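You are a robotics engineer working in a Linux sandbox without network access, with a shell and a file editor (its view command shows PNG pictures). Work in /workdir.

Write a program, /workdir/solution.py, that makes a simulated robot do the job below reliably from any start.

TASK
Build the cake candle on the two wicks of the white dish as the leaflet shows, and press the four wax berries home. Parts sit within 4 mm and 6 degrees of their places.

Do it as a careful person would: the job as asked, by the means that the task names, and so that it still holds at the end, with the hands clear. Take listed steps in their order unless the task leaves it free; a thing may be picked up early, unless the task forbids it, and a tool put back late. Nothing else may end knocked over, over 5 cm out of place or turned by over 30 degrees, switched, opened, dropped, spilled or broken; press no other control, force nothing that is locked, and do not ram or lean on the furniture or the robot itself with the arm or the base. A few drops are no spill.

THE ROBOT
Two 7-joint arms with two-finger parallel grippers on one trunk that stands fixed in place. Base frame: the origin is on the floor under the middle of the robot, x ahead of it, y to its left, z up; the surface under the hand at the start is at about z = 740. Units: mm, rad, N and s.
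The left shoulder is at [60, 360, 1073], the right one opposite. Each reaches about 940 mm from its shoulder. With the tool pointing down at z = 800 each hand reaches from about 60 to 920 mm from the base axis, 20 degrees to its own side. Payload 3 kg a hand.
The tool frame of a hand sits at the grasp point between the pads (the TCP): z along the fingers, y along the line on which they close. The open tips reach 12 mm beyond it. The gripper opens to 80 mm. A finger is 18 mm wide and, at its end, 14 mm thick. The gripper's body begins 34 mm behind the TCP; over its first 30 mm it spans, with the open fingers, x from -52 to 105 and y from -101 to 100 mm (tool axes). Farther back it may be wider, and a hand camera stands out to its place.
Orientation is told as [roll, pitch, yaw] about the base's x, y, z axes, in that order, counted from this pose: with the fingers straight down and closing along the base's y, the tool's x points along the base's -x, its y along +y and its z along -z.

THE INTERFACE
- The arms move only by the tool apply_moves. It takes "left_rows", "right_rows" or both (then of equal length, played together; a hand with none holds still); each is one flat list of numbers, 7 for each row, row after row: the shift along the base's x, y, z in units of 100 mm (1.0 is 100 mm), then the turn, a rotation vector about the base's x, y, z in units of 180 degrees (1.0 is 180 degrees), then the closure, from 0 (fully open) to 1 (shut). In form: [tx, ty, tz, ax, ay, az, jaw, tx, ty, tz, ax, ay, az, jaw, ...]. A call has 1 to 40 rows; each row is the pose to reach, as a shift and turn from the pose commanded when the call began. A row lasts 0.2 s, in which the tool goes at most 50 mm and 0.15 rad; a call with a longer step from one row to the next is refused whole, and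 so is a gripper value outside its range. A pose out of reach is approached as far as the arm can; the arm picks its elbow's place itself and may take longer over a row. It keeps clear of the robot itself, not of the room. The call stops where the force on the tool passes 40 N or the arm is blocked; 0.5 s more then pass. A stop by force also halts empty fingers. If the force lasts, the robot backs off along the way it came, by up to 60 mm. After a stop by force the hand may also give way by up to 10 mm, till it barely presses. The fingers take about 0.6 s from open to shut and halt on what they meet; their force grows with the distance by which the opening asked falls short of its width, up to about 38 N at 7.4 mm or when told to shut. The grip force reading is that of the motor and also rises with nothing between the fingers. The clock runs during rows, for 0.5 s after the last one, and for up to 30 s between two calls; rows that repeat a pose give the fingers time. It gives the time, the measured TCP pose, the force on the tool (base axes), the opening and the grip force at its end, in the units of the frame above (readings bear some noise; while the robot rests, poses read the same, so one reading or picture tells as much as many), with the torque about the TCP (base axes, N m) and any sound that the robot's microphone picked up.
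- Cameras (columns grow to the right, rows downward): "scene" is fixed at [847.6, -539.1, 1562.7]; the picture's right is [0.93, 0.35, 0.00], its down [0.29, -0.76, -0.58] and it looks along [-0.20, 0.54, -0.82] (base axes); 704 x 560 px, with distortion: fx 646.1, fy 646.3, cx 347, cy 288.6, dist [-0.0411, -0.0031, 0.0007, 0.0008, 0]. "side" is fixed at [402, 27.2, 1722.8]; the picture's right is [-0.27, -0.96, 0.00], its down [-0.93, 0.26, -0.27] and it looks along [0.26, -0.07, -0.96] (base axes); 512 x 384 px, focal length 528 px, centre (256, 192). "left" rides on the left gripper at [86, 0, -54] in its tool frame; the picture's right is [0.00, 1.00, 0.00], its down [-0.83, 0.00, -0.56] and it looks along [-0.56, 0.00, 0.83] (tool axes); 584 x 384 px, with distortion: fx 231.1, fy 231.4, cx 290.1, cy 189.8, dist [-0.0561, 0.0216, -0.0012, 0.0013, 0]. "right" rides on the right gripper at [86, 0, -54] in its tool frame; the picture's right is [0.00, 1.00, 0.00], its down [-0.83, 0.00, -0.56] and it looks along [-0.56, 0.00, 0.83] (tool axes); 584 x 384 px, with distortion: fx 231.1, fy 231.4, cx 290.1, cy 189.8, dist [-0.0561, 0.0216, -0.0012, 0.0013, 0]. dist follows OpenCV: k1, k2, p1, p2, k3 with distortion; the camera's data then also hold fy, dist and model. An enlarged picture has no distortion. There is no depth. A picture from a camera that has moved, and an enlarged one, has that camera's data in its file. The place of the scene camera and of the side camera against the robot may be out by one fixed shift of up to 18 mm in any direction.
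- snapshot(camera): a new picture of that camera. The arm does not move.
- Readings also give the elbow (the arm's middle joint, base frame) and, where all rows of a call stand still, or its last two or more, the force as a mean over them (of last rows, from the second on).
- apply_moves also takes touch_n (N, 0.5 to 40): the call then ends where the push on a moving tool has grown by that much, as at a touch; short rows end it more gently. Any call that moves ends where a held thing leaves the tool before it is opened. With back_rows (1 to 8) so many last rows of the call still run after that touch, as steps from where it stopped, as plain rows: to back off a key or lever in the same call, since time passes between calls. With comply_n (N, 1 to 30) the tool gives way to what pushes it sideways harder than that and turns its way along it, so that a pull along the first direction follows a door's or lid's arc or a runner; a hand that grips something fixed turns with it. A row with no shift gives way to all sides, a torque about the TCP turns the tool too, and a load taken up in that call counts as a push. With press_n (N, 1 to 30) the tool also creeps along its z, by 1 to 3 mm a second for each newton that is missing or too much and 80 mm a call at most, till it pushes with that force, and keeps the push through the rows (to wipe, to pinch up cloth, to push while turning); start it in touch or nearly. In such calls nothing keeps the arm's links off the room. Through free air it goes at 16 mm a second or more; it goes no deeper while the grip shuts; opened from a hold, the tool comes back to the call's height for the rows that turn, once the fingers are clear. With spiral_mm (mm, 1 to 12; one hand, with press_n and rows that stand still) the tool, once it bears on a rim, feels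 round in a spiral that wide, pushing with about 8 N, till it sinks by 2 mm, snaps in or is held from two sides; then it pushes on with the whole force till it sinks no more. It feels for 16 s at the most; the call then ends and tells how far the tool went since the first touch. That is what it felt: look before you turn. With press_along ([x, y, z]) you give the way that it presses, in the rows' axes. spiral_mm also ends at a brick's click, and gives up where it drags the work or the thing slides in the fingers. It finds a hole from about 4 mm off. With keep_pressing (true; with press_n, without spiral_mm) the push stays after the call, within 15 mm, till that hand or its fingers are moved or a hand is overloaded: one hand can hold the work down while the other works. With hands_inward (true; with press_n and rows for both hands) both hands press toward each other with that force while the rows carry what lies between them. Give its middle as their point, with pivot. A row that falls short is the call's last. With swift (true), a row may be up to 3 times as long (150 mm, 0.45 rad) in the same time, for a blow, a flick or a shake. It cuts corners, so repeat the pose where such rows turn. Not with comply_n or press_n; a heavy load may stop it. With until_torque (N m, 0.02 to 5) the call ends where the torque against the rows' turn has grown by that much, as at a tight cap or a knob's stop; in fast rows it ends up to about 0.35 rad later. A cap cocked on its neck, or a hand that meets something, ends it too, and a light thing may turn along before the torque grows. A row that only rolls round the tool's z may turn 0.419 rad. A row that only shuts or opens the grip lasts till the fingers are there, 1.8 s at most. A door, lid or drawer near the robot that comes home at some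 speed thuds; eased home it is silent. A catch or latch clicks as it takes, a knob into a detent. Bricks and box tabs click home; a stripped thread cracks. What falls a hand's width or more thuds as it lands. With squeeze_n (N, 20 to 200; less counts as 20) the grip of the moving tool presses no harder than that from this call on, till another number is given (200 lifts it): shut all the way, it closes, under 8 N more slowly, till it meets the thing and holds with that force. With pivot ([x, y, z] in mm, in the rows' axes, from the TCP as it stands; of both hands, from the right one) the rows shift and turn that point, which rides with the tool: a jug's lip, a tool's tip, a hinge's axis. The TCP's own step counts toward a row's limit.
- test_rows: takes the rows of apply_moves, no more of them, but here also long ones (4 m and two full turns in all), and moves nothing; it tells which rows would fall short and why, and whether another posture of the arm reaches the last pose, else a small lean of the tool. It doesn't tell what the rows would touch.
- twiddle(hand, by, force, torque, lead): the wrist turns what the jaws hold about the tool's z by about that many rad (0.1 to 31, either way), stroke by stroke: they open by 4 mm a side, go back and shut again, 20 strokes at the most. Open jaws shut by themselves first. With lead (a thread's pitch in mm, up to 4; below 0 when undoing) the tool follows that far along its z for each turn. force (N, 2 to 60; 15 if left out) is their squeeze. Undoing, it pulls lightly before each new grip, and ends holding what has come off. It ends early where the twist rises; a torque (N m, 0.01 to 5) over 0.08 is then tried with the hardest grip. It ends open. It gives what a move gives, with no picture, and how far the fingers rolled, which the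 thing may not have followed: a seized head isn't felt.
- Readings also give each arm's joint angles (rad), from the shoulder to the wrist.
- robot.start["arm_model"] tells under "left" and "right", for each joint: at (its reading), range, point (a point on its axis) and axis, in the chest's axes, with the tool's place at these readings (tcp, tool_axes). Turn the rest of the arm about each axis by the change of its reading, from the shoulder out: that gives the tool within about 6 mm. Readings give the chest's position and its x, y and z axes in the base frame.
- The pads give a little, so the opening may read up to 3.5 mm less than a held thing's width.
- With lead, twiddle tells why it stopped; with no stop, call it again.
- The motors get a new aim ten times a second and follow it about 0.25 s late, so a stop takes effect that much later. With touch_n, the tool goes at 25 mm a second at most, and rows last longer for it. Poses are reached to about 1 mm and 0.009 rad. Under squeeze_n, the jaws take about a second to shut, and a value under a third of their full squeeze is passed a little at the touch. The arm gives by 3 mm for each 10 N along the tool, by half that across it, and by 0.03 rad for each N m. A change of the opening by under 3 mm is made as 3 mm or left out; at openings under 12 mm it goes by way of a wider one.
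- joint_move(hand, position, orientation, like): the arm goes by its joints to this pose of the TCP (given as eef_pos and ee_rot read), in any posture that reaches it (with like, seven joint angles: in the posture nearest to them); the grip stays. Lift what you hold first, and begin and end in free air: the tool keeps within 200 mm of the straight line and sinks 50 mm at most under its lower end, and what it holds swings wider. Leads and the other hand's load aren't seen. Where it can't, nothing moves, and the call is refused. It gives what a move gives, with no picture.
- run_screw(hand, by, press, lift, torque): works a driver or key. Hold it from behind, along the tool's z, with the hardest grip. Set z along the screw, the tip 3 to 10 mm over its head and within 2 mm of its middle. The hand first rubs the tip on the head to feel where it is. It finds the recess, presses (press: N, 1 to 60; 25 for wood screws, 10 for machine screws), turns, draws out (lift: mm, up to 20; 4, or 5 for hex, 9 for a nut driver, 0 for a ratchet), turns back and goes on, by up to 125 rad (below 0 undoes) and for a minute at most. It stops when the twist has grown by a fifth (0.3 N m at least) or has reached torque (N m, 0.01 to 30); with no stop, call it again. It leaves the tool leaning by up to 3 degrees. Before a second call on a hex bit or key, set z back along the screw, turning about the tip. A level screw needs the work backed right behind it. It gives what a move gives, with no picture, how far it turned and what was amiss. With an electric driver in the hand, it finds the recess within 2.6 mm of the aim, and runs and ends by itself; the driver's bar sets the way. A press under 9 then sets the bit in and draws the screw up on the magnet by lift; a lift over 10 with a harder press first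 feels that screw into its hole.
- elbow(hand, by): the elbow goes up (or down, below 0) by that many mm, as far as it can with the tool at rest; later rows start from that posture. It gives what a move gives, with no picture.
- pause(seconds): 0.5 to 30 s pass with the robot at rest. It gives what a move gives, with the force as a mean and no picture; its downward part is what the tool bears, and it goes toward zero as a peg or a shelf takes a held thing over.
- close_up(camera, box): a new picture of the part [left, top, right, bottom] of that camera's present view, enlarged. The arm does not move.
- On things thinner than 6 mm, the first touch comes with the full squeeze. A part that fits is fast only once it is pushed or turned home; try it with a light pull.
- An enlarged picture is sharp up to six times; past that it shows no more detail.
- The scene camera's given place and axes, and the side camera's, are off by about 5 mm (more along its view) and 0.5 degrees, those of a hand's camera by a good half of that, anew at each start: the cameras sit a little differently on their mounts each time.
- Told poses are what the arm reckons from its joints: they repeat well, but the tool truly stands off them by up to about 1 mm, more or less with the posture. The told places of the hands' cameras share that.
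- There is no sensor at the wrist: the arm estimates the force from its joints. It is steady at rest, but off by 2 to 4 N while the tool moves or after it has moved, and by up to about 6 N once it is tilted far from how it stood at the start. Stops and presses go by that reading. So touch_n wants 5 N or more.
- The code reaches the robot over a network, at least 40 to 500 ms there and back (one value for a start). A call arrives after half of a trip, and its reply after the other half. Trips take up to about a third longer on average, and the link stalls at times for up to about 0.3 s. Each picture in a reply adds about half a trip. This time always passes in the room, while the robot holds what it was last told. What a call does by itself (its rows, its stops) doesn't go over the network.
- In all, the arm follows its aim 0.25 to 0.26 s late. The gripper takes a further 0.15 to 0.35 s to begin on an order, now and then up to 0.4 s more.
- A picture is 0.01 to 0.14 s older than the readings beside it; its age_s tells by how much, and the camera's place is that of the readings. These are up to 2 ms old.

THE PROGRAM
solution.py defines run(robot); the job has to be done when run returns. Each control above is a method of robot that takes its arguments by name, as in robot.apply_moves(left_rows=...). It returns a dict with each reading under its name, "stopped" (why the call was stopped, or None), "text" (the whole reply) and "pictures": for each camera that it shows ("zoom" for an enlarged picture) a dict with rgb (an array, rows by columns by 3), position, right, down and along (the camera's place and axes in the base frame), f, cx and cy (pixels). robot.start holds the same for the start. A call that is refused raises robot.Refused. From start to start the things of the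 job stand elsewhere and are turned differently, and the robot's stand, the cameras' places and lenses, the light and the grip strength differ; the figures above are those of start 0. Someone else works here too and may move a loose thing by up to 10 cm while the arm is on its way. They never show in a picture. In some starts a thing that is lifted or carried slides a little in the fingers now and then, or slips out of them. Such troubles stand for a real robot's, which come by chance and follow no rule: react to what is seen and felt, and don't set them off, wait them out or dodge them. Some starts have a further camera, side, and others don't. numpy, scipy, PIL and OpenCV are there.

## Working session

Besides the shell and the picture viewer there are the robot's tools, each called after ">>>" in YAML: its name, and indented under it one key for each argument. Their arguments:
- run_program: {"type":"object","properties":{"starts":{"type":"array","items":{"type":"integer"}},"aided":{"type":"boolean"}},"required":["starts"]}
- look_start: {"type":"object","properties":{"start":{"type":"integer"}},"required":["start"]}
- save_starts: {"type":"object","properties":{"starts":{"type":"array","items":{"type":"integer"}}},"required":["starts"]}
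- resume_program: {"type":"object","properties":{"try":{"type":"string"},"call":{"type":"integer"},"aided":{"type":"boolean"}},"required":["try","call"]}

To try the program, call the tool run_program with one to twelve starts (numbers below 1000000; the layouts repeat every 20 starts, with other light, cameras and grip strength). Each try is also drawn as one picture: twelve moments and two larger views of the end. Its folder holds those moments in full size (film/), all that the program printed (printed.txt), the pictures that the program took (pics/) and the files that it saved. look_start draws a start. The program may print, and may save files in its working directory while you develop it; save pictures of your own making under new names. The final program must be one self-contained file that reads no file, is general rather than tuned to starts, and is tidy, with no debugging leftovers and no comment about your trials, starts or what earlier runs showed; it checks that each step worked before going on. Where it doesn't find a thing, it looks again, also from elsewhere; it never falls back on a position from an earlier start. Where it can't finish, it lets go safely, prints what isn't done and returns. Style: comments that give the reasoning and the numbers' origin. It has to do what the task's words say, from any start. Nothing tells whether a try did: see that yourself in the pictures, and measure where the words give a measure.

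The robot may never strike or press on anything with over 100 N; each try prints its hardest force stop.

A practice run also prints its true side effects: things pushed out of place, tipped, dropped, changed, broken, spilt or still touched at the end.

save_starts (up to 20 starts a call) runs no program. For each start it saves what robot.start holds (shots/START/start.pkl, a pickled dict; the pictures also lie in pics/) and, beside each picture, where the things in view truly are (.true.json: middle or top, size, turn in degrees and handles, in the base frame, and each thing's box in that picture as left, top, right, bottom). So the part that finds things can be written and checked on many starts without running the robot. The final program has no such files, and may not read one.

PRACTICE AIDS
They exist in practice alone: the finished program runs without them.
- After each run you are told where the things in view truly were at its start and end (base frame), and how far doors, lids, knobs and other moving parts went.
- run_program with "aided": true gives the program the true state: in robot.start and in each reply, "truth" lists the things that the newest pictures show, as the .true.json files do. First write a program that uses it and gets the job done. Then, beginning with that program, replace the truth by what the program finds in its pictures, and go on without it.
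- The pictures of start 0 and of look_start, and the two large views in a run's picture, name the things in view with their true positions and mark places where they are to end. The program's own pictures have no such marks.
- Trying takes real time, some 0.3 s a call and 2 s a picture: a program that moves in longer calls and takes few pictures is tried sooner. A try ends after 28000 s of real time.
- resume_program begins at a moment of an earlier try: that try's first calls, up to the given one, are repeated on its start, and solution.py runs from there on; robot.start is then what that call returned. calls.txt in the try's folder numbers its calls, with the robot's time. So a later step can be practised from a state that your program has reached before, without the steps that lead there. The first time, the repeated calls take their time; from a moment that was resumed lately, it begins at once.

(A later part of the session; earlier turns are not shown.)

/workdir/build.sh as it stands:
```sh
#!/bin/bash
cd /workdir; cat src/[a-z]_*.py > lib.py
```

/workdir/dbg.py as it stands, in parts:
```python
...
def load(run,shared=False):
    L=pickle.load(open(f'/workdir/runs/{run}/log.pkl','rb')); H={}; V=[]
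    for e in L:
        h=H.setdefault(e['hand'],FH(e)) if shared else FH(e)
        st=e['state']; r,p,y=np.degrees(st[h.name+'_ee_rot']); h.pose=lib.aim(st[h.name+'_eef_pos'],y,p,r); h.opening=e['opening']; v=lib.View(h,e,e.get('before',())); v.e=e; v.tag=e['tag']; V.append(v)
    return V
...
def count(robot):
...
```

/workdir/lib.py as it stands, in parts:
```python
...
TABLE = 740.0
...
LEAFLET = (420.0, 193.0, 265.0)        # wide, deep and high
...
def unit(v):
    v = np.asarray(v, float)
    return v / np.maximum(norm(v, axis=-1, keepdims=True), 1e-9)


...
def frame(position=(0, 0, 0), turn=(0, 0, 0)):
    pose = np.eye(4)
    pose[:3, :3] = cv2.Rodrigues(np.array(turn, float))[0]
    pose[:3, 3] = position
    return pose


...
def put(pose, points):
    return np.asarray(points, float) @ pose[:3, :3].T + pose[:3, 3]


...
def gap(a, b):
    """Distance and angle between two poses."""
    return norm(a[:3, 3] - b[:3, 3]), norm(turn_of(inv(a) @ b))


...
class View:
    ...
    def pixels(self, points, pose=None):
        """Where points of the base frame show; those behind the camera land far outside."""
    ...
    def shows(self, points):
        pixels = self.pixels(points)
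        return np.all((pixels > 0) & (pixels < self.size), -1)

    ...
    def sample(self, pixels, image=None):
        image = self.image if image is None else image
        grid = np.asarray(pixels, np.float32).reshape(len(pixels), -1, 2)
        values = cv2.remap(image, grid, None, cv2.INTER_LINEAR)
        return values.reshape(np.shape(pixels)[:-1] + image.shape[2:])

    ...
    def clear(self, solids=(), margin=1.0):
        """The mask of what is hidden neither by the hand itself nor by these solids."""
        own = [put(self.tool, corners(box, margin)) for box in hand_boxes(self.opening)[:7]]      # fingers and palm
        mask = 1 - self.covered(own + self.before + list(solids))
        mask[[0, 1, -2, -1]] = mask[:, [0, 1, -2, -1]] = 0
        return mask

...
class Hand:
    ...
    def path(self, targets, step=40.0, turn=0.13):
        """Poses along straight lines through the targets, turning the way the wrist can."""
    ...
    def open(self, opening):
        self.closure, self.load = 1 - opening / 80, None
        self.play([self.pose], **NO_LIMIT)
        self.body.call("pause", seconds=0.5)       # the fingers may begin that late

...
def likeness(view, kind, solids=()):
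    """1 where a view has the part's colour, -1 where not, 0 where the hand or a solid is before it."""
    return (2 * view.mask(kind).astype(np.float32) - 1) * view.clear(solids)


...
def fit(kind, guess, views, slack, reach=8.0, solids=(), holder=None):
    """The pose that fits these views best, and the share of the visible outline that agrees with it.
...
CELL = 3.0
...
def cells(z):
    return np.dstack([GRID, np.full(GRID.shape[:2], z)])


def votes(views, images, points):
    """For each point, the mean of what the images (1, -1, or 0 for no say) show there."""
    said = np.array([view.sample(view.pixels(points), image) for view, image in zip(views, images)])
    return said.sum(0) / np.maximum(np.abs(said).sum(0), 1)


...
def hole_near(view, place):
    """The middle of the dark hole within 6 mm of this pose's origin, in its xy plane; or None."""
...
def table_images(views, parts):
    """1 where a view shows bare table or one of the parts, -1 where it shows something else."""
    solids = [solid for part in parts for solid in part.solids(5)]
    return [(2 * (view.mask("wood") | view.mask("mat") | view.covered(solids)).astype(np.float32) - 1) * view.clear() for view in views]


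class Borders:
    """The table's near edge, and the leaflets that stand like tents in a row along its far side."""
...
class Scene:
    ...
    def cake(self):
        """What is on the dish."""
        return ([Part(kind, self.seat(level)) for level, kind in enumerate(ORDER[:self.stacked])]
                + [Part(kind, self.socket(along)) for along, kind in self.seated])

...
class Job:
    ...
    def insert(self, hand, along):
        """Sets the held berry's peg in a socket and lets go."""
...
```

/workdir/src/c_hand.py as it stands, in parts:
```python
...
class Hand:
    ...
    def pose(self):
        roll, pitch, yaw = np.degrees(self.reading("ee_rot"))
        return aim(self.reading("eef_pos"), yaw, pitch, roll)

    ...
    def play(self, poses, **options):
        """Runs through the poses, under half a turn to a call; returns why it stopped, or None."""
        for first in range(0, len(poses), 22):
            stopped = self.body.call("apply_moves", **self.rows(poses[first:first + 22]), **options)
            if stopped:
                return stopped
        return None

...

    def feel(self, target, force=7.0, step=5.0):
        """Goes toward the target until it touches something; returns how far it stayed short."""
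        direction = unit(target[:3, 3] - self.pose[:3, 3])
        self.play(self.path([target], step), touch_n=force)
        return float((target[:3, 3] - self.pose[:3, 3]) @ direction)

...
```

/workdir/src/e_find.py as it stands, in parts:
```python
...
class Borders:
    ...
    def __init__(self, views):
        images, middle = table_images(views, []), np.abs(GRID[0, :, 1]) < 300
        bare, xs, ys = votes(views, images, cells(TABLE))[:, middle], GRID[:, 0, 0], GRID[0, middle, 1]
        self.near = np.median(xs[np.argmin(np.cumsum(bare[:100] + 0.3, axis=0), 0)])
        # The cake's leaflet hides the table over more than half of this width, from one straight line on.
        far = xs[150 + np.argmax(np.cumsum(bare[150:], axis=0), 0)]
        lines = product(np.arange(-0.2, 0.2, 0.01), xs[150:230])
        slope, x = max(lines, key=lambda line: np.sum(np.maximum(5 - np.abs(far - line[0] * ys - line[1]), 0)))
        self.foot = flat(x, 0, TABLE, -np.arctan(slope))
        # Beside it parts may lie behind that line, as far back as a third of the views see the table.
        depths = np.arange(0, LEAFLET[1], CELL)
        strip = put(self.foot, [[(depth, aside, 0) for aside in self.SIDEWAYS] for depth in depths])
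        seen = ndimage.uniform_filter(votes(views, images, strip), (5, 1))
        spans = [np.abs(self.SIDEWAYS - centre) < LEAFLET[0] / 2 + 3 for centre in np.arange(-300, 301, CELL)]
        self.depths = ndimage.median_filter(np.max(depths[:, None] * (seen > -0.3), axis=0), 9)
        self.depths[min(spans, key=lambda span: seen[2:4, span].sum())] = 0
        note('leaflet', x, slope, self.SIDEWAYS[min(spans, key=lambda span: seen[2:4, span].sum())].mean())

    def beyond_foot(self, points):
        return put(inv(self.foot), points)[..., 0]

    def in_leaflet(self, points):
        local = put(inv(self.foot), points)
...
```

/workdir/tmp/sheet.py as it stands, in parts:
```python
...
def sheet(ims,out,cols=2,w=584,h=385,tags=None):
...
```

```bash
cd /workdir; cat tmp/sheet.py; cat tmp/t_cal.py; cat tmp/resume_tpl.py; sed -n 1,80p runs/047_start98/notes.txt | cut -c1-200; ls runs | tr '\n' ' '
```

```text
import pickle,sys,cv2,numpy as np,glob
def sheet(ims,out,cols=2,w=584,h=385,tags=None):
    P=[]
    for k,i in enumerate(ims):
        s=min(w/i.shape[1],h/i.shape[0]); i=cv2.resize(i,None,fx=s,fy=s,interpolation=cv2.INTER_AREA if s<1 else cv2.INTER_CUBIC)
        o=np.zeros((h,w,3),np.uint8); i=i[:h,:w]; o[:i.shape[0],:i.shape[1]]=i
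        if tags: cv2.putText(o,tags[k],(3,14),0,.5,(255,255,0),1)
        P.append(o)
    while len(P)%cols: P.append(P[0]*0)
    cv2.imwrite(out,np.vstack([np.hstack(P[k:k+cols]) for k in range(0,len(P),cols)])[:,:,::-1])
if __name__=='__main__':
    L=pickle.load(open(sys.argv[1]+'/log.pkl','rb')); cols=int(sys.argv[2]); w=int(sys.argv[3])
    idx=eval(sys.argv[4]) if len(sys.argv)>4 else range(len(L))
    sheet([L[i]['rgb'] for i in idx],'/workdir/tmp/s.png',cols,w,int(w*385/584),[f"{i} {L[i]['tag']}" for i in idx])
import sys,glob,json; sys.path.insert(0,'/workdir')
from lib import *; import dbg, lib
from multiprocessing import Pool
np.set_printoptions(precision=2,suppress=True,linewidth=200)
def one(d):
    run=d.split('/')[1]; s=int(run.split('start')[1]); out=[]
    for mode in 'cam','tcp':
        V=dbg.load(run,True)[2:12]; H={v.hand.name:v.hand for v in V}
        for v in V:
            if mode=='tcp':
                st=v.e['state']; n=v.hand.name; r,p,y=np.degrees(st[n+'_ee_rot']); v.tool=aim(st[n+'_eef_pos'],y,p,r)
        for h in H.values():
            h.mount=h.told_mount; h.wood=None
            for _ in range(2): h.wood=np.median([v.wood() for v in V if v.hand is h],0)
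        sc=Scene(); sc.update(V); parts=[sc.dish]+sc.loose; res=[]; pos=[]
        for n,h in H.items():
            own=[v for v in V if v.hand is h]; calibrate(h,own,parts)
            e=np.concatenate([Trace(v,likeness(v,p.kind),p.kind,p.pose,2).misfit(p.pose) for v in own for p in parts if v.shows(p.place) and p.kind!='cream'])
            pe=np.concatenate([Trace(v,2*v.mask('pad').astype(np.float32)-1,'pad',P,1.5).misfit(P) for v in own for P in [v.tool@flat(0,0,0,t)@frame((0,v.opening/2,0)) for t in (0,np.pi)]])
            D=inv(h.told_mount)@h.mount
            res.append(f'{n[0]} {np.mean(np.abs(e)):.2f} pad {np.mean(np.abs(pe)):.2f} {D[:3,3]} {np.degrees(turn_of(D))}'); pos.append(np.array([p.place for p in parts]))
        out.append(f'{s} {mode} '+' | '.join(res)+f' l-r {(pos[0]-pos[1]).mean(0)[:2]}')
    return '\n'.join(out)
if __name__=='__main__':
    with Pool(4) as p: print('\n'.join(p.map(one,sorted(glob.glob('runs/042*'))[:8])))
import sys; sys.path.insert(0,'/workdir')
from lib import *
import dbg
def run(robot):
    dbg.attach(robot); dbg.count(robot); job=dbg.restore(robot,'RUN',CALL); dbg.checkpoints()
    try:
        BODY
    finally: dbg.finish()
11 c26 leaflet 828.0 -0.02 18.0
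11 c26 slab dish 1.36 [588.0 57.0]
11 c26 face brown 0.00
11 c26 slab brown 1.33 [693.0 204.0]
11 c26 slab cream 1.31 [498.0 201.0]
11 c26 slab pink 1.34 [462.0 -207.0]
11 c26 slab cream 1.30 [468.0 -96.0]
11 c26 slab yellow 1.28 [426.0 84.0]
11 c26 slab green 1.35 [693.0 -159.0]
11 c26 leaflet 828.0 -0.02 18.0
11 c26 slab dish 1.49 [588.0 57.0]
11 c26 face brown 0.00
11 c26 slab brown 1.44 [693.0 204.0]
11 c26 slab cream 1.39 [498.0 201.0]
11 c26 slab pink 1.46 [462.0 -207.0]
11 c26 slab cream 1.36 [465.0 -96.0]
11 c26 slab yellow 1.43 [423.0 81.0]
11 c26 slab green 1.45 [693.0 -162.0]
11 c26 >> add_layer
12 c31 measure brown [692.9 203.9 740.1] [0.55 0.01] 0.00 0.98
12 c31 grasp left 0.50 False [692.9 203.9 754.6] [0.00 0.00 0.00] [7.12 2.57]
12 c35 shut 49.7 25.5
12 c36 >> thread left
13 c40 held [-0.79 0.09 -0.41] [0.04 0.27 0.24] 1.00
13 c40 dish [588.5 56.9 739.9] [0.96 0.00] 1.00
13 c44 thread 30 0.22 [1.60 0.10 -0.40] [0 0] 0
14 c48 face brown 0.92
14 c48 >> add_layer
15 c56 measure cream [496.7 202.9 740.1] [0.93 0.00] 0.00 0.89
15 c56 grasp right 0.33 False [496.7 202.9 754.6] [0.00 0.00 0.00] [26.8 2.58]
15 c60 shut 49.4 24.7
15 c61 >> thread right
16 c65 hole [-1.32 0.17 0.00] 20.4
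16 c65 held [0.58 0.44 -0.10] [0.01 0.32 0.12] 0.93
16 c65 dish [588.6 57.2 739.9] [0.24 0.00] 1.00
16 c68 thread 15 0.08 [-1.40 -0.70 0.00] [0 0] 0
17 c72 face cream 0.97
17 c72 >> add_layer
17 c76 untwist right [-0.12 -0.35 -0.02 2.50 -0.01 0.99 -0.13] None
18 c81 measure pink [459.9 -207.9 740.0] [0.84 0.00] 0.00 1.00
18 c81 grasp left 0.10 False [459.9 -207.9 754.5] [0.00 0.00 0.00] [30.0 2.52]
18 c85 shut 49.7 25.3
18 c86 >> thread left
19 c90 held [0.16 0.16 0.07] [0.02 0.34 -0.04] 1.00
19 c90 dish [588.7 56.8 739.9] [0.33 0.00] 0.98
19 c98 thread 6 -0.34 [1.40 1.60 -0.90] [0 0] 0
20 c102 face pink 0.96
20 c102 >> add_layer
22 c115 measure strawberry [395.8 -80.2 751.6] [0.44 0.20] 58.6 0.92
22 c115 grasp right 5.44 False [393.2 -79.3 757.0] [-0.00 -15.0 0.00] [1.03 3.09]
22 c119 shut 19.0 19.9
23 c138 measure cream [465.3 -96.2 740.2] [2.92 0.00] 0.00 0.77
23 c138 grasp left 0.03 False [465.3 -96.2 754.7] [0.00 0.00 0.00] [30.0 2.65]
23 c143 shut 49.4 25.1
23 c144 >> thread left
23 c147 STOP stopped in row 9 (left hand): the held thing left the tool; the commanded pose is now the measured one [546.6 3.80 880.3] [480.2 -420.1 1049.9]
23 c147 TROUBLE the left hand fell short by 70 mm and 0.57 rad (stopped in row 9 (left hand): the held thing left the tool; the commanded pose is now the measured one)
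33 c176 leaflet 828.0 -0.02 18.0
33 c176 slab dish 0.99 [588.0 57.0]
33 c176 face cream 0.03
33 c176 slab cream 0.84 [810.0 474.0]
33 c176 slab yellow 1.43 [423.0 81.0]
33 c176 slab green 1.45 [693.0 -162.0]
33 c176 >> add_layer
33 c180 STOP stopped in row 14 (left hand): the force on the tool passed its limit at 40 N (the readings are from after the stop); the commanded pose is now the measured one [803.5 472.7 888.4] [479.3
33 c180 TROUBLE the left hand fell short by 85 mm and 0.07 rad (stopped in row 14 (left hand): the force on the tool passed its limit at 40 N (the readings are from after the stop); the commanded pose
43 c207 leaflet 828.0 -0.02 18.0
43 c207 slab dish 0.99 [588.0 57.0]
43 c207 face cream 0.03
43 c207 slab cream 0.94 [927.0 432.0]
43 c207 slab yellow 1.43 [423.0 81.0]
43 c207 slab green 1.45 [693.0 -162.0]
43 c207 >> add_layer
43 c211 STOP stopped in row 14 (left hand): the force on the tool passed its limit at 40 N (the readings are from after the stop); the commanded pose is now the measured one [900.9 444.1 858.0] [480.0
43 c211 TROUBLE the left hand fell short by 51 mm and 0.02 rad (stopped in row 14 (left hand): the force on the tool passed its limit at 40 N (the readings are from after the stop); the commanded pose
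48 c228 untwist left [-0.18 -0.35 0.04 2.50 0.01 0.98 -0.15] None
53 c239 leaflet 828.0 -0.02 18.0
53 c239 slab dish 0.99 [588.0 57.0]
53 c239 face cream 0.03
53 c239 slab cream 0.62 [873.0 477.0]
002_start1 003_start0 004_start0 005_start0 006_start0 008_start0 009_start0 010_start0 011_start0 011_start16 011_start18 011_start5 012_start4 013_start4 014_start4 015_start4 016_start4 017_start4 018_start4 019_start4 020_start4 021_start4 022_start4 023_start4 024_start4 025_start4 026_start4 027_start4 028_start4 029_start4 030_start4 031_start40 031_start41 031_start42 031_start43 032_start43 033_start43 034_start44 034_start45 034_start46 034_start47 034_start48 034_start49 034_start50 034_start51 035_start51 036_start45 037_start52 037_start53 037_start54 037_start55 037_start56 037_start57 037_start58 037_start59 037_start65 037_start66 037_start69 038_start54 039_start69 040_start69 041_start58 042_start70 042_start71 042_start74 042_start80 042_start81 042_start82 042_start83 042_start84 042_start87 042_start88 042_start89 043_start81 044_start74 044_start80 044_start81 044_start89 045_start80 046_start92 047_start100 047_start105 047_start106 047_start109 047_start113 047_start94 047_start95 047_start96 047_start98 047_start99 
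```

```bash
cd /workdir; python tmp/sheet.py runs/047_start98 3 584 "[24,25,26,27,28,29,30,31,32,33]"; ls -la tmp/s.png
```

```text
-rw-r--r-- 1 agent agent 3685667 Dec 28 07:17 tmp/s.png
```

View /workdir/tmp/s.png

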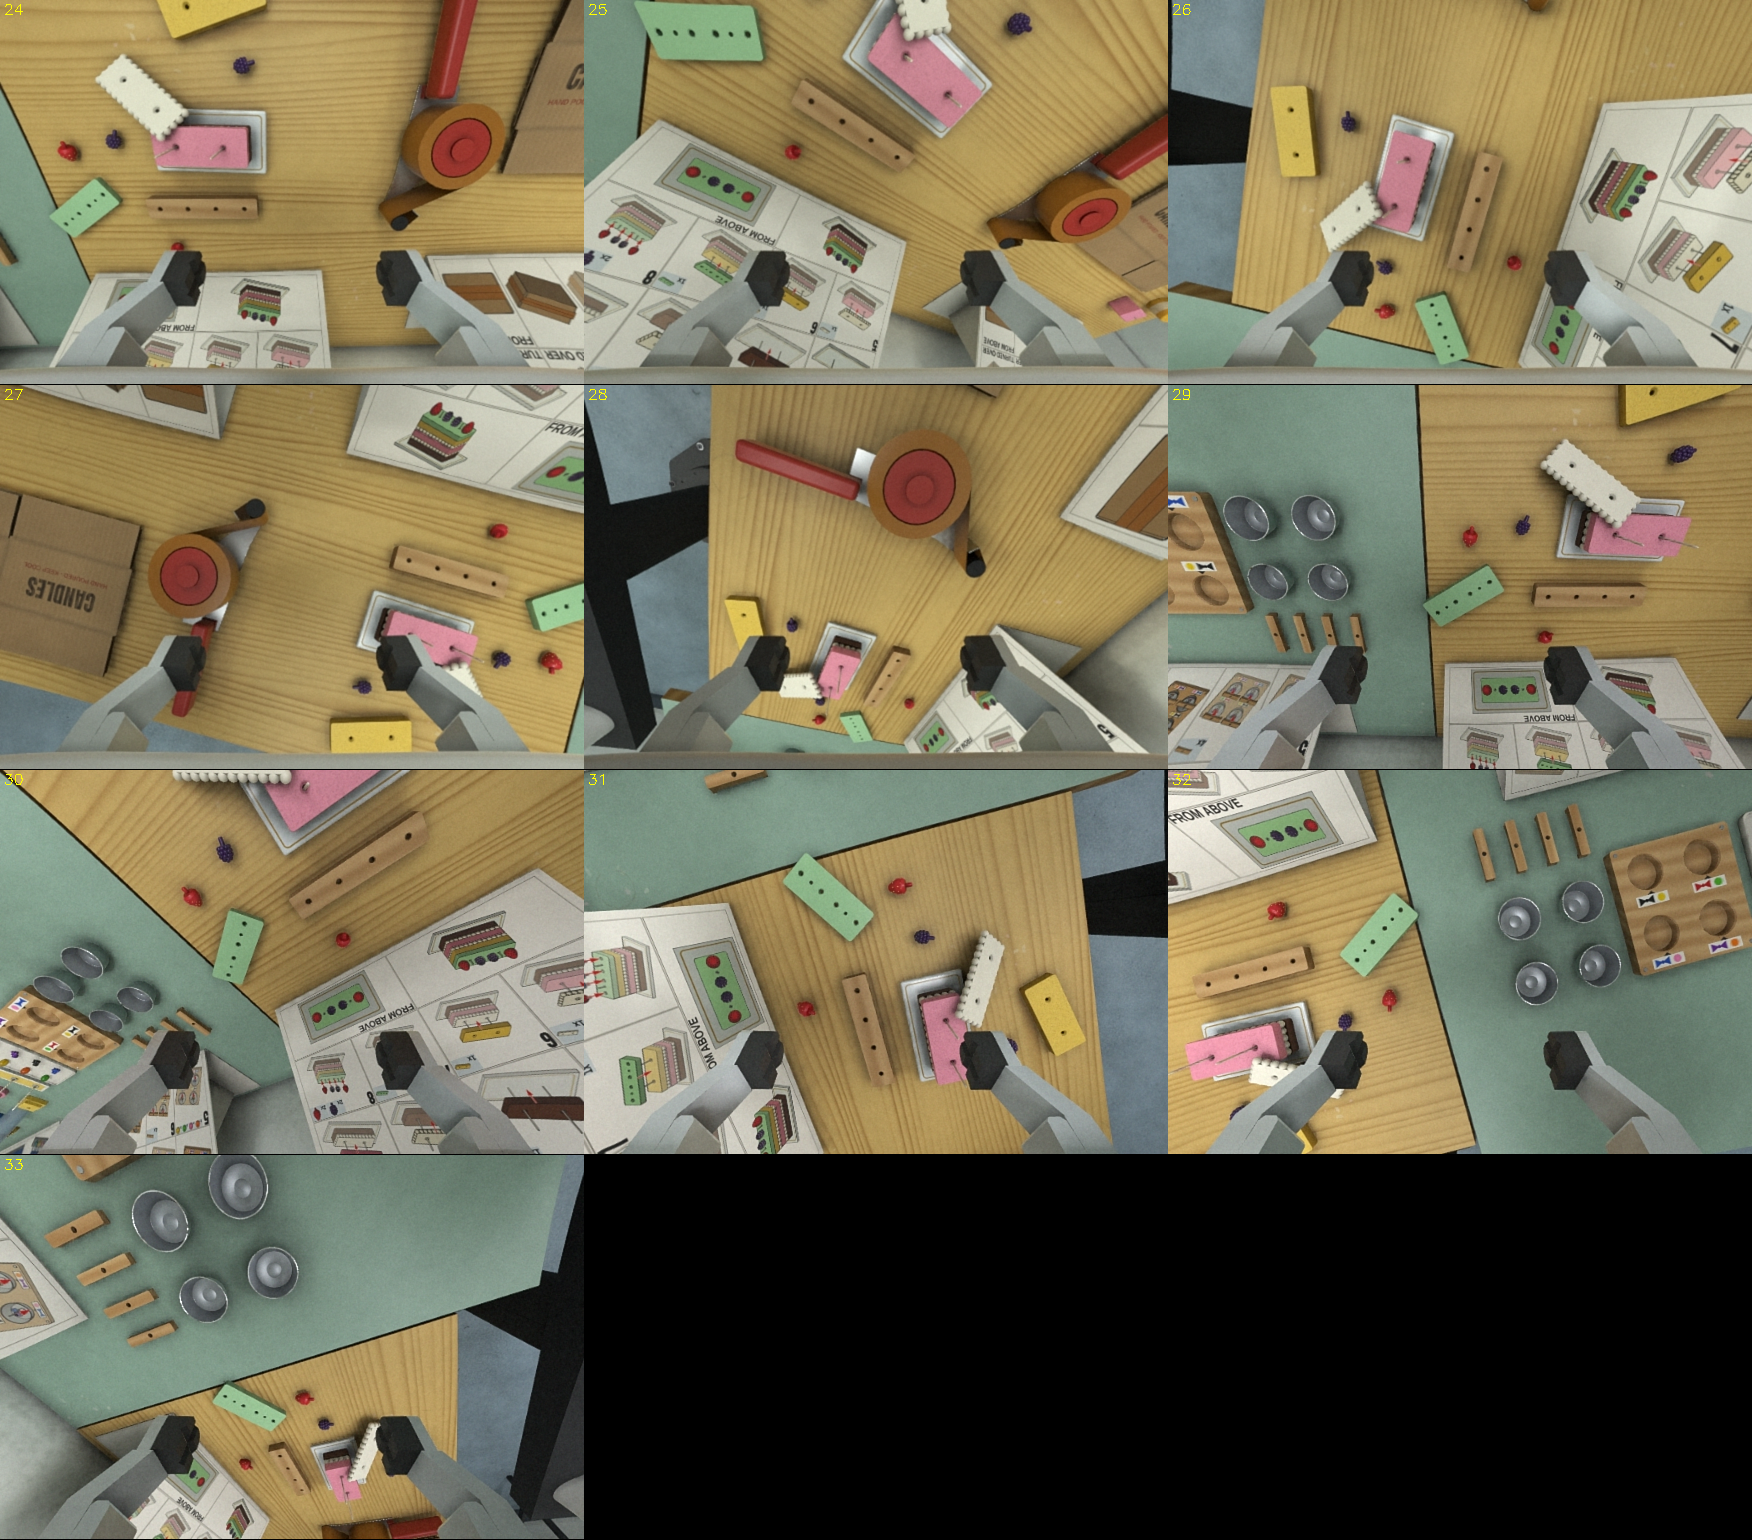

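```bash
cd /workdir; ./build.sh; cat > tmp/t_fallen.py <<'EOF'
import sys,glob,json,pickle,time; sys.path.insert(0,'/workdir')
from lib import *; import dbg, lib
np.set_printoptions(precision=2,suppress=True,linewidth=200)
V=dbg.load('047_start98')[24:34]
job=pickle.load(open('runs/047_start98/state_176.pkl','rb')); sc=job.scene
hidden=[s for p in sc.cake() for s in p.solids(3)]
for p in sc.loose:
    if not p.is_berry:
        vs=[v for v in V if v.shows(p.place)]
        for slack in ((5,5,0,0,0,.1),(5,5,5,.1,.1,.1)):
            P,a=fit(p.kind,p.pose,vs,slack,8,hidden); print(p.kind,len(vs),P[:3,3],P[:3,2],a)
t=time.time()
solids=hidden+sc.dish.solids(2)
likes=[likeness(v,'cream',solids) for v in V]
pts=np.stack([cells(TABLE+z) for z in np.arange(3,110,6)],2)
said=np.array([np.stack([v.sample(v.pixels(pts[:,:,k]),l) for k in range(pts.shape[2])],2) for v,l in zip(V,likes)])
S,A=said.sum(0),np.abs(said).sum(0)
print(time.time()-t)
for th in (.5,.7,.9):
  lab,n=ndimage.label((S>th*A)&(S>2.5))
  for k in range(n):
    b=pts[lab==k+1]
    if len(b)>60:
        u,s,vt=np.linalg.svd(b-b.mean(0),full_matrices=False)
        print(th,len(b)*54/1000,b.mean(0),s/np.sqrt(len(b))*np.sqrt(12),vt[0],vt[2])
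EOF
python tmp/t_fallen.py; grep -i -A3 cream runs/047_start98/printed.txt | head -20; ls runs/047_start98 | head -30
```

```text
cream 4 [818.73 475.3  740.  ] [0. 0. 1.] 0.506578947368421
cream 4 [813.72 475.33 739.53] [ 0.24 -0.    0.97] 0.7006369426751592
yellow 8 [421.83  81.53 740.  ] [0. 0. 1.] 0.9515418502202643
yellow 8 [422.06  81.38 740.49] [-0.  0.  1.] 0.9555555555555556
green 10 [ 693.91 -161.31  740.  ] [0. 0. 1.] 0.9918256130790191
green 10 [ 693.65 -161.1   740.81] [-0.01 -0.    1.  ] 0.994475138121547
1.410722017288208
0.5 147.96 [522.81 -12.58 771.32] [97.97 52.14 29.03] [0.52 0.77 0.36] [ 0.83 -0.37 -0.42]
0.5 176.31 [790.93 461.32 774.02] [95.46 86.79 22.75] [-0.31 -0.84  0.45] [0.81 0.01 0.58]
0.5 5820.012 [900.76  19.6  789.83] [409.1  215.13  96.82] [-0.03  1.    0.  ] [0.21 0.01 0.98]
0.5 31.266 [ 838.19 -473.26  761.23] [68.07 50.8  11.53] [-0.47  0.64  0.6 ] [0.79 0.01 0.61]
0.5 6.048 [ 857.44 -404.76  761.96] [56.76 16.75  8.21] [ 0.37 -0.63 -0.68] [ 0.78  0.61 -0.14]
0.5 48.816 [ 969.34 -399.02  749.54] [113.55  32.11  14.81] [ 1.   -0.08 -0.  ] [-0.04 -0.5   0.87]
0.5 252.936 [ 994.19 -281.26  812.7 ] [127.44  85.55  24.65] [ 0.84 -0.2  -0.51] [ 0.48 -0.16  0.86]
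0.5 124.092 [988.64 314.44 805.96] [149.46  54.41  25.51] [ 0.65  0.55 -0.52] [ 0.63 -0.    0.78]
0.5 5.13 [ 998.56 -121.64  820.94] [117.43   9.71   5.45] [ 0.89  0.09 -0.46] [ 0.19 -0.96  0.2 ]
0.5 8.748 [1008.   -132.94  813.15] [96.71 13.33  7.23] [ 0.88  0.06 -0.47] [ 0.22 -0.93  0.3 ]
0.5 15.498 [1016.43  170.32  830.45] [79.22 36.42  8.15] [ 0.84 -0.41 -0.35] [-0.41 -0.91  0.09]
0.5 17.982 [1026.75  -20.38  801.95] [66.68 26.45 13.34] [ 0.77  0.27 -0.58] [0.42 0.48 0.77]
0.5 19.602 [1028.25 -152.08  790.95] [60.89 33.31 13.96] [ 0.57 -0.13 -0.81] [ 0.04  0.99 -0.13]
0.5 7.128 [1038.32 -207.86  815.95] [28.47 24.86 13.66] [ 0.94  0.15 -0.29] [-0.32  0.58 -0.75]
0.7 119.34 [522.47 -12.03 771.34] [102.7   44.18  27.3 ] [0.54 0.76 0.36] [ 0.78 -0.29 -0.56]
0.7 176.31 [790.93 461.32 774.02] [95.46 86.79 22.75] [-0.31 -0.84  0.45] [0.81 0.01 0.58]
0.7 4680.558 [894.32  12.9  791.91] [395.25 191.27 101.32] [ 0.08 -1.   -0.01] [-0.16 -0.   -0.99]
0.7 31.266 [ 838.19 -473.26  761.23] [68.07 50.8  11.53] [-0.47  0.64  0.6 ] [0.79 0.01 0.61]
0.7 6.048 [ 857.44 -404.76  761.96] [56.76 16.75  8.21] [ 0.37 -0.63 -0.68] [ 0.78  0.61 -0.14]
0.7 48.816 [ 969.34 -399.02  749.54] [113.55  32.11  14.81] [ 1.   -0.08 -0.  ] [-0.04 -0.5   0.87]
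0.7 252.936 [ 994.19 -281.26  812.7 ] [127.44  85.55  24.65] [ 0.84 -0.2  -0.51] [ 0.48 -0.16  0.86]
0.7 124.092 [988.64 314.44 805.96] [149.46  54.41  25.51] [ 0.65  0.55 -0.52] [ 0.63 -0.    0.78]
0.7 13.284 [959.24 230.62 757.02] [49.98 32.28  9.37] [ 0.79 -0.29 -0.55] [ 0.07 -0.84  0.54]
0.7 5.13 [ 998.56 -121.64  820.94] [117.43   9.71   5.45] [ 0.89  0.09 -0.46] [ 0.19 -0.96  0.2 ]
0.7 38.232 [999.43  41.56 760.14] [82.43 59.96 16.57] [ 0.81  0.18 -0.56] [ 0.58 -0.1   0.81]
0.7 8.748 [1008.   -132.94  813.15] [96.71 13.33  7.23] [ 0.88  0.06 -0.47] [ 0.22 -0.93  0.3 ]
0.7 15.498 [1016.43  170.32  830.45] [79.22 36.42  8.15] [ 0.84 -0.41 -0.35] [-0.41 -0.91  0.09]
0.7 17.982 [1026.75  -20.38  801.95] [66.68 26.45 13.34] [ 0.77  0.27 -0.58] [0.42 0.48 0.77]
0.7 16.146 [1027.26 -151.3   796.52] [50.68 24.18 14.74] [ 0.85 -0.09 -0.51] [ 0.05  0.99 -0.1 ]
0.7 10.152 [1036.71   88.04  764.93] [41.23 26.11 17.98] [ 0.76  0.59 -0.27] [ 0.65 -0.7   0.29]
0.7 7.128 [1038.32 -207.86  815.95] [28.47 24.86 13.66] [ 0.94  0.15 -0.29] [-0.32  0.58 -0.75]
0.9 111.294 [522.15 -12.54 771.47] [102.51  42.17  26.36] [0.55 0.75 0.37] [ 0.76 -0.26 -0.59]
0.9 176.31 [790.93 461.32 774.02] [95.46 86.79 22.75] [-0.31 -0.84  0.45] [0.81 0.01 0.58]
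0.9 4067.226 [895.72   9.92 793.67] [399.94 186.63 101.71] [ 0.07 -1.   -0.01] [-0.13 -0.   -0.99]
0.9 31.266 [ 838.19 -473.26  761.23] [68.07 50.8  11.53] [-0.47  0.64  0.6 ] [0.79 0.01 0.61]
0.9 6.048 [ 857.44 -404.76  761.96] [56.76 16.75  8.21] [ 0.37 -0.63 -0.68] [ 0.78  0.61 -0.14]
0.9 48.6 [ 969.25 -399.08  749.51] [113.72  31.93  14.81] [ 1.   -0.08 -0.  ] [-0.04 -0.5   0.87]
0.9 251.964 [ 994.15 -281.23  812.78] [127.49  85.21  24.59] [ 0.84 -0.21 -0.5 ] [ 0.48 -0.16  0.86]
0.9 120.906 [988.24 314.26 806.52] [149.43  54.46  25.4 ] [ 0.65  0.56 -0.52] [0.63 0.   0.78]
0.9 10.746 [959.38 230.55 756.6 ] [47.19 32.17  8.16] [ 0.77 -0.3  -0.56] [-0.07  0.83 -0.55]
0.9 5.13 [ 998.56 -121.64  820.94] [117.43   9.71   5.45] [ 0.89  0.09 -0.46] [ 0.19 -0.96  0.2 ]
0.9 29.754 [1001.79   44.83  757.78] [77.49 54.63 13.03] [ 0.85  0.08 -0.53] [-0.53  0.12 -0.84]
0.9 8.748 [1008.   -132.94  813.15] [96.71 13.33  7.23] [ 0.88  0.06 -0.47] [ 0.22 -0.93  0.3 ]
0.9 15.498 [1016.43  170.32  830.45] [79.22 36.42  8.15] [ 0.84 -0.41 -0.35] [-0.41 -0.91  0.09]
0.9 15.66 [1027.23 -151.19  796.9 ] [50.65 23.02 14.61] [ 0.85 -0.09 -0.52] [ 0.04  0.99 -0.11]
0.9 16.254 [1027.64  -19.95  801.74] [65.32 26.23 13.01] [ 0.75  0.29 -0.59] [0.42 0.48 0.77]
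0.9 7.128 [1038.32 -207.86  815.95] [28.47 24.86 13.66] [ 0.94  0.15 -0.29] [-0.32  0.58 -0.75]
0.9 8.154 [1038.66   88.91  764.74] [33.23 25.84 16.37] [ 0.7   0.66 -0.27] [-0.71  0.69 -0.15]
0.9 4.536 [1035.93  -36.    751.14] [64.28 28.34  8.4 ] [0.28 0.95 0.1 ] [ 0.9 -0.3  0.3]
Starting afresh: no cream shows.
Starting afresh: no cream shows.
Not done: the cream layer, the yellow layer, the green layer, a blackberry, a blackberry, a strawberry, a strawberry.
calls.txt
film
film.png
log.pkl
notes.txt
pics
printed.txt
solution.py
state_102.pkl
state_144.pkl
state_176.pkl
state_207.pkl
state_239.pkl
state_26.pkl
state_264.pkl
state_36.pkl
state_48.pkl
state_61.pkl
state_72.pkl
state_86.pkl
```

```bash
cd /workdir; cat > tmp/t_bord.py <<'EOF'
import sys,glob,json,pickle,time; sys.path.insert(0,'/workdir')
from lib import *; import dbg, lib
from multiprocessing import Pool
sys.path.insert(0,'tmp'); from sheet import sheet
RUNS={}
for d in sorted(glob.glob('runs/04[27]_*')+glob.glob('runs/03[47]_*')+glob.glob('runs/031_*')):
    RUNS[int(d.split('start')[1])%20]=d.split('/')[1]
def views(run):
    V=dbg.load(run,True)[2:12]; job=pickle.load(open(sorted(glob.glob(f'runs/{run}/state_*.pkl'),key=lambda s:int(s.split('_')[-1][:-4]))[0],'rb'))
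    for v in V:
        h=[h for h in job.hands if h.name==v.hand.name][0]; v.hand.mount=h.mount; v.hand.wood=h.wood
    return V,job
def one(k):
    V,job=views(RUNS[k]); B=Borders(V)
    depths=np.arange(-240,LEAFLET[1],CELL)
    strip=put(B.foot,[[(d,a,0) for a in B.SIDEWAYS] for d in depths])
    seen=votes(V,table_images(V,[]),strip); white=votes(V,[likeness(v,'cream') for v in V],strip)
    im=np.dstack([(seen+1)*127,(white+1)*127,(white+1)*127]).astype(np.uint8)
    for j,d in enumerate(B.depths): im[int((d+240)/3),j]=(0,0,255)
    return im[::-1,::-1].copy()
if __name__=='__main__':
    print(RUNS)
    with Pool(4) as p: ims=p.map(one,sorted(RUNS))
    sheet(ims,'tmp/s.png',4,450,185,[str(k) for k in sorted(RUNS)])
EOF
python tmp/t_bord.py
```

```text
{0: '047_start100', 1: '042_start81', 2: '042_start82', 3: '042_start83', 4: '042_start84', 5: '047_start105', 6: '047_start106', 7: '042_start87', 8: '042_start88', 9: '047_start109', 10: '042_start70', 11: '042_start71', 12: '037_start52', 13: '047_start113', 14: '047_start94', 15: '047_start95', 16: '047_start96', 17: '037_start57', 18: '047_start98', 19: '047_start99'}
```

View /workdir/tmp/s.png

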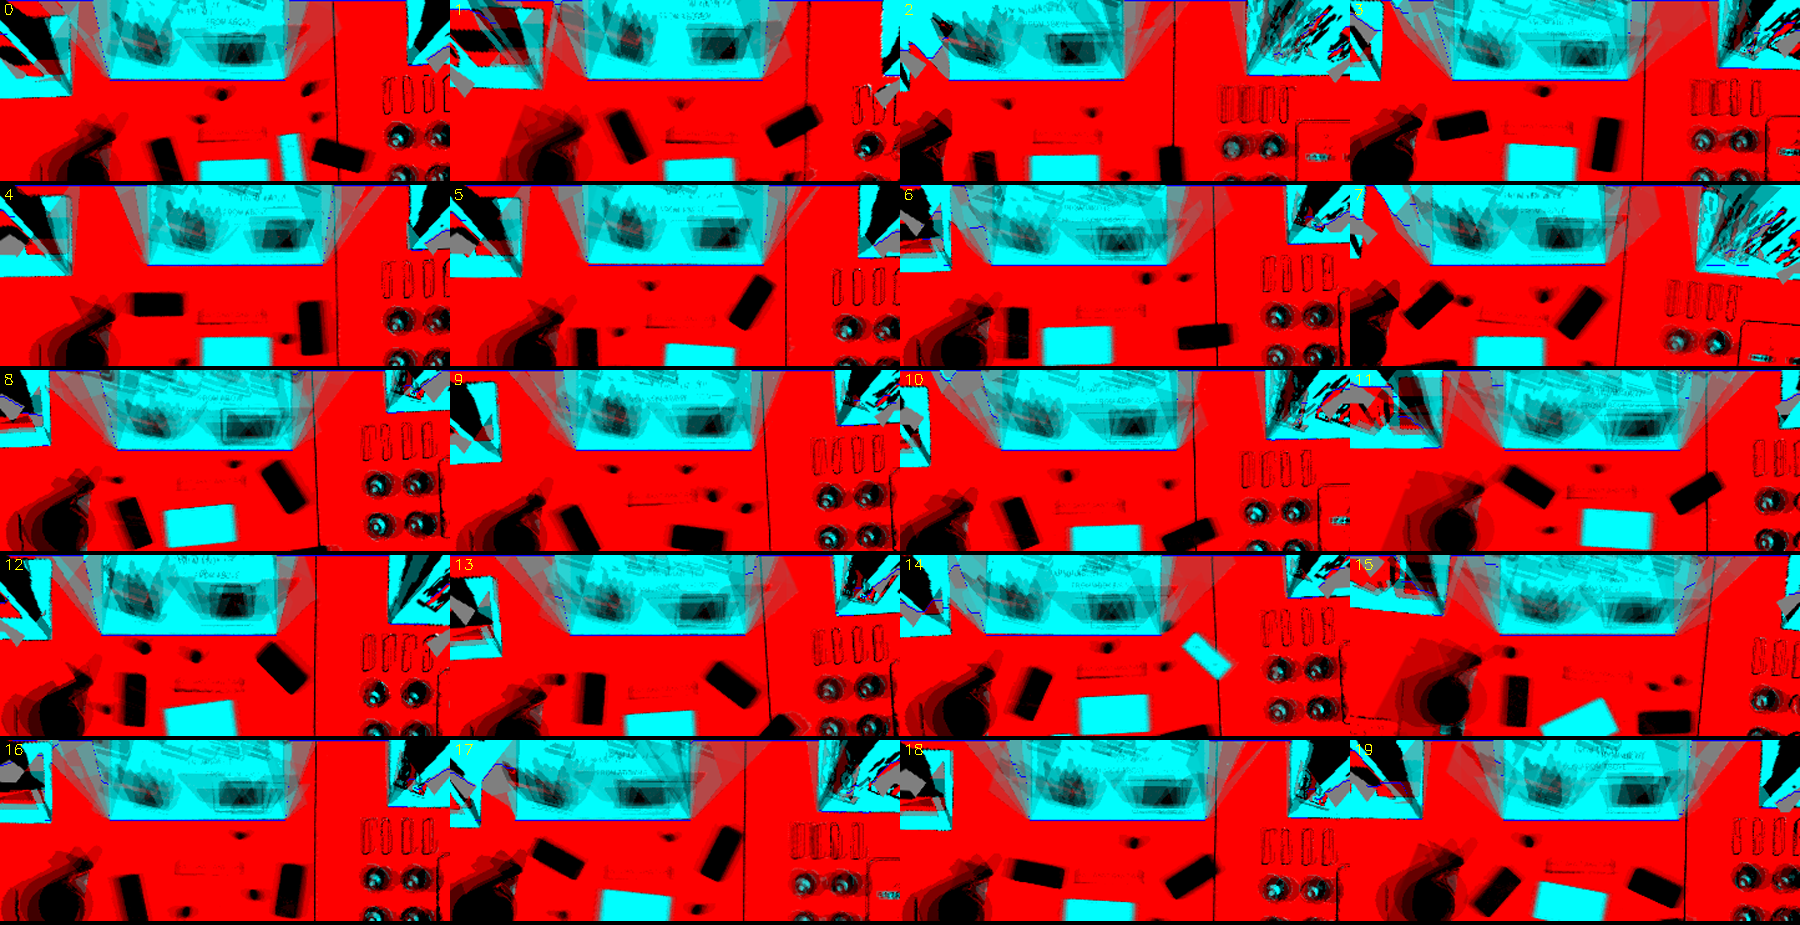

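```bash
cd /workdir; grep -h -E ' slab (brown|cream|pink|yellow|green)' runs/03[4-9]*/notes.txt runs/04*/notes.txt | awk '$5<1.25{print $4,$5,$6,$7}' | sort -k2 -n | tr '\n' ';'; echo; cat > tmp/t_holes.py <<'EOF'
import sys; sys.path.insert(0,'/workdir/tmp')
from t_bord import *
def one(k):
    V,job=views(RUNS[k]); out=[]
    for p in job.scene.loose:
        if p.is_berry: continue
        vs=[v for v in V if v.shows(p.place)]
        P,a=fit(p.kind,p.pose,vs,(5,5,5,.1,.1,.1),8)
        n=m=0
        for v in vs:
            cl=v.clear()
            for x in WICKS:
                H=P@frame((x,0,THICKNESS[p.kind]-1))
                if v.sample(v.pixels(H[None,:3,3]),cl)[0]:
                    m+=1; n+=hole_near(v,H) is not None
        out.append(f'{p.kind[:2]} {a:.2f} {n}/{m} z{P[2,3]-TABLE:.1f} t{np.degrees(np.arccos(P[2,2])):.1f}')
    return f'{k} '+' | '.join(out)
if __name__=='__main__':
    with Pool(4) as p: print('\n'.join(p.map(one,sorted(RUNS))))
EOF
python tmp/t_holes.py
```

```text
cream 0.62 [873.0 477.0];cream 0.64 [873.0 477.0];cream 0.84 [810.0 474.0];cream 0.94 [927.0 432.0];brown 0.99 [699.0 108.0];cream 1.02 [477.0 51.0];green 1.02 [684.0 -285.0];pink 1.02 [480.0 -264.0];cream 1.05 [453.0 -189.0];yellow 1.11 [477.0 141.0];green 1.13 [672.0 -135.0];yellow 1.15 [531.0 159.0];brown 1.16 [639.0 252.0];cream 1.16 [438.0 138.0];brown 1.17 [690.0 204.0];cream 1.17 [450.0 -54.0];cream 1.17 [456.0 -45.0];cream 1.17 [495.0 201.0];brown 1.18 [600.0 222.0];cream 1.18 [432.0 -45.0];cream 1.18 [678.0 -153.0];brown 1.19 [675.0 144.0];cream 1.19 [474.0 303.0];cream 1.20 [465.0 -96.0];cream 1.20 [507.0 183.0];cream 1.21 [411.0 0.00];cream 1.21 [516.0 33.0];green 1.21 [780.0 -177.0];cream 1.22 [504.0 183.0];cream 1.23 [498.0 -6.00];cream 1.23 [510.0 42.0];green 1.23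 [780.0 -177.0];brown 1.24 [675.0 180.0];cream 1.24 [759.0 -189.0];cream 1.24 [759.0 -189.0];
0 br 0.94 14/19 z0.1 t0.1 | cr 0.77 9/9 z1.9 t7.4 | pi 1.00 11/11 z-0.1 t0.4 | cr 0.92 10/20 z2.0 t5.6 | ye 0.99 12/16 z-1.3 t0.4 | gr 0.99 2/15 z0.3 t0.3
1 br 0.90 11/19 z1.4 t2.0 | cr 0.76 9/13 z5.4 t10.0 | pi 0.98 6/10 z0.6 t0.9 | cr 0.78 10/17 z1.1 t5.6 | ye 0.94 7/13 z0.4 t0.5 | gr 0.94 0/13 z2.2 t0.9
2 br 0.98 7/10 z-0.3 t0.3 | cr 0.93 10/16 z2.8 t8.6 | pi 1.00 8/9 z-1.0 t0.5 | cr 0.82 5/11 z-0.4 t5.3 | ye 1.00 7/8 z-0.6 t1.9 | gr 1.00 3/19 z0.1 t0.2
3 br 0.97 9/13 z-1.0 t2.3 | cr 0.67 8/9 z0.8 t5.8 | pi 0.87 10/10 z0.6 t0.8 | cr 0.78 11/13 z0.6 t9.5 | ye 0.97 6/7 z-1.2 t1.0 | gr 1.00 9/20 z0.4 t0.2
4 br 0.88 12/18 z-0.0 t5.3 | cr 0.85 12/16 z2.1 t6.2 | pi 0.99 10/12 z-0.1 t0.4 | cr 0.81 12/16 z-0.3 t10.2 | ye 0.99 8/8 z1.1 t0.4 | gr 0.96 1/17 z2.0 t0.4
5 br 0.95 10/16 z-0.4 t0.4 | cr 0.83 9/15 z0.1 t4.7 | pi 1.00 11/15 z-0.2 t0.8 | cr 0.88 10/16 z0.6 t5.9 | ye 1.00 8/8 z-1.0 t0.2 | gr 0.98 0/16 z0.5 t0.2
6 br 0.94 12/15 z0.3 t0.6 | cr 0.80 10/12 z1.8 t5.1 | pi 1.00 11/11 z-0.2 t0.8 | cr 0.86 9/10 z1.4 t8.0 | ye 0.99 9/11 z-0.0 t0.4 | gr 1.00 9/17 z-0.0 t0.3
7 br 0.94 6/8 z-0.8 t1.3 | cr 0.81 9/12 z1.4 t7.1 | pi 0.99 8/9 z0.5 t0.4 | cr 0.88 8/9 z1.6 t7.4 | ye 0.99 6/9 z-1.0 t2.2 | gr 0.99 0/19 z1.5 t0.2
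8 br 0.93 13/16 z0.2 t0.6 | cr 0.79 6/8 z2.3 t5.1 | pi 0.95 12/14 z-0.2 t0.6 | cr 0.80 7/9 z1.0 t8.0 | ye 0.99 7/8 z-0.5 t0.2 | gr 0.98 5/19 z-0.1 t0.7
9 br 0.97 10/15 z0.5 t0.2 | cr 0.82 7/9 z0.4 t9.9 | pi 0.95 7/8 z-1.0 t0.3 | cr 0.88 11/14 z1.9 t6.3 | ye 0.99 9/12 z-0.1 t0.3 | gr 1.00 9/20 z0.0 t0.4
10 br 0.96 13/15 z0.5 t0.6 | cr 0.87 4/4 z1.6 t8.5 | pi 0.99 11/11 z0.4 t0.3 | cr 0.75 8/8 z0.1 t6.3 | ye 1.00 11/11 z0.1 t0.4 | gr 0.99 11/18 z0.4 t0.7
11 br 0.95 15/20 z0.8 t0.8 | cr 0.78 9/10 z0.9 t2.6 | pi 0.99 8/9 z0.6 t0.6 | cr 0.75 8/10 z0.5 t5.1 | ye 0.98 13/13 z-0.4 t0.2 | gr 1.00 6/12 z0.5 t0.7
12 br 0.96 12/18 z0.1 t0.4 | cr 0.87 11/14 z1.4 t4.6 | pi 1.00 11/12 z-0.6 t0.5 | cr 0.90 8/12 z0.9 t6.7 | ye 1.00 11/13 z-0.4 t0.2 | gr 0.99 4/16 z-1.0 t0.6
13 br 0.87 13/16 z-0.3 t0.2 | cr 0.78 8/10 z0.7 t5.4 | pi 0.99 12/15 z0.3 t0.4 | cr 0.82 8/10 z2.4 t6.3 | ye 1.00 11/13 z-0.5 t0.6 | gr 0.99 4/20 z-0.3 t0.3
14 br 0.98 13/16 z-0.1 t0.1 | cr 0.91 15/17 z1.8 t5.0 | pi 1.00 13/15 z-0.2 t0.0 | cr 0.93 10/17 z2.7 t6.3 | ye 1.00 11/13 z-0.0 t0.2 | gr 0.99 8/10 z0.3 t0.4
15 br 0.94 14/18 z-0.3 t0.1 | cr 0.75 11/13 z-1.4 t5.5 | pi 0.98 9/10 z-1.0 t0.4 | cr 0.83 6/6 z2.8 t8.1 | ye 0.99 8/10 z-0.9 t0.2 | gr 0.87 3/15 z-0.4 t1.0
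16 br 0.97 10/16 z0.2 t0.2 | cr 0.70 8/9 z0.2 t4.6 | pi 1.00 8/10 z-0.1 t0.3 | cr 0.75 8/12 z0.1 t5.4 | ye 1.00 7/8 z-0.1 t0.1 | gr 0.99 0/18 z0.6 t0.2
17 br 0.87 9/13 z-0.7 t1.4 | cr 0.70 8/9 z-0.1 t5.5 | pi 0.99 9/10 z-1.6 t0.8 | cr 0.89 9/10 z3.5 t8.1 | ye 0.97 8/10 z0.4 t0.7 | gr 0.98 5/20 z0.9 t0.4
18 br 0.92 13/17 z-0.6 t1.8 | cr 0.86 12/13 z1.9 t5.4 | pi 1.00 10/10 z-0.1 t0.9 | cr 0.73 9/11 z2.6 t5.6 | ye 0.98 8/9 z0.5 t0.7 | gr 0.99 6/19 z1.1 t0.5
19 br 0.94 13/17 z-0.6 t0.6 | cr 0.85 14/15 z0.6 t4.0 | pi 0.99 12/14 z-0.1 t0.5 | cr 0.85 8/9 z-0.3 t7.2 | ye 1.00 14/16 z-0.7 t0.1 | gr 0.99 5/17 z0.0 t0.5
```

```bash
cd /workdir; cp -r src tmp/src_v7; python - <<'EOF'
import re
def sub(f,a,b):
    s=open(f).read(); assert s.count(a)==1,(f,a,s.count(a)); open(f,'w').write(s.replace(a,b))
sub('src/c_hand.py','''    def feel(self, target, force=7.0, step=5.0):
        """Goes toward the target until it touches something; returns how far it stayed short."""
        direction = unit(target[:3, 3] - self.pose[:3, 3])
        self.play(self.path([target], step), touch_n=force)
''','''    def feel(self, target, force=7.0, step=3.0):
        """Goes toward the target until it touches something; returns how far it stayed short.

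        A stop takes effect 0.25 s late, so the last 8 mm, where a touch is expected, go slowly.
        """
        direction = unit(target[:3, 3] - self.pose[:3, 3])
        far = [pose for pose in self.path([target], step) if gap(pose, target)[0] > 8]
        near = [pose for pose in self.path([target], 1.5) if gap(pose, target)[0] <= 8]
        self.play(far + near, touch_n=force)
''')
sub('src/e_find.py','''        self.depths[min(spans, key=lambda span: seen[2:4, span].sum())] = 0
''','''        self.depths[min(spans, key=lambda span: seen[2:4, span].sum())] = 0
        # The other leaflets are the white patches at the row's ends. They may stand before the line.
        white = votes(views, [likeness(view, "white") for view in views], strip - 90 * self.foot[:3, 0]) > 0.7
        for rows, columns in ndimage.find_objects(ndimage.label(ndimage.binary_opening(white, np.ones((4, 4))))[0]):
            if np.abs(self.SIDEWAYS[columns]).max() > 430:
                self.depths[columns] = np.minimum(self.depths[columns], depths[rows.start] - 90)
''')
EOF
./build.sh; python tmp/t_bord.py >/dev/null
```

```text
(no output)
```

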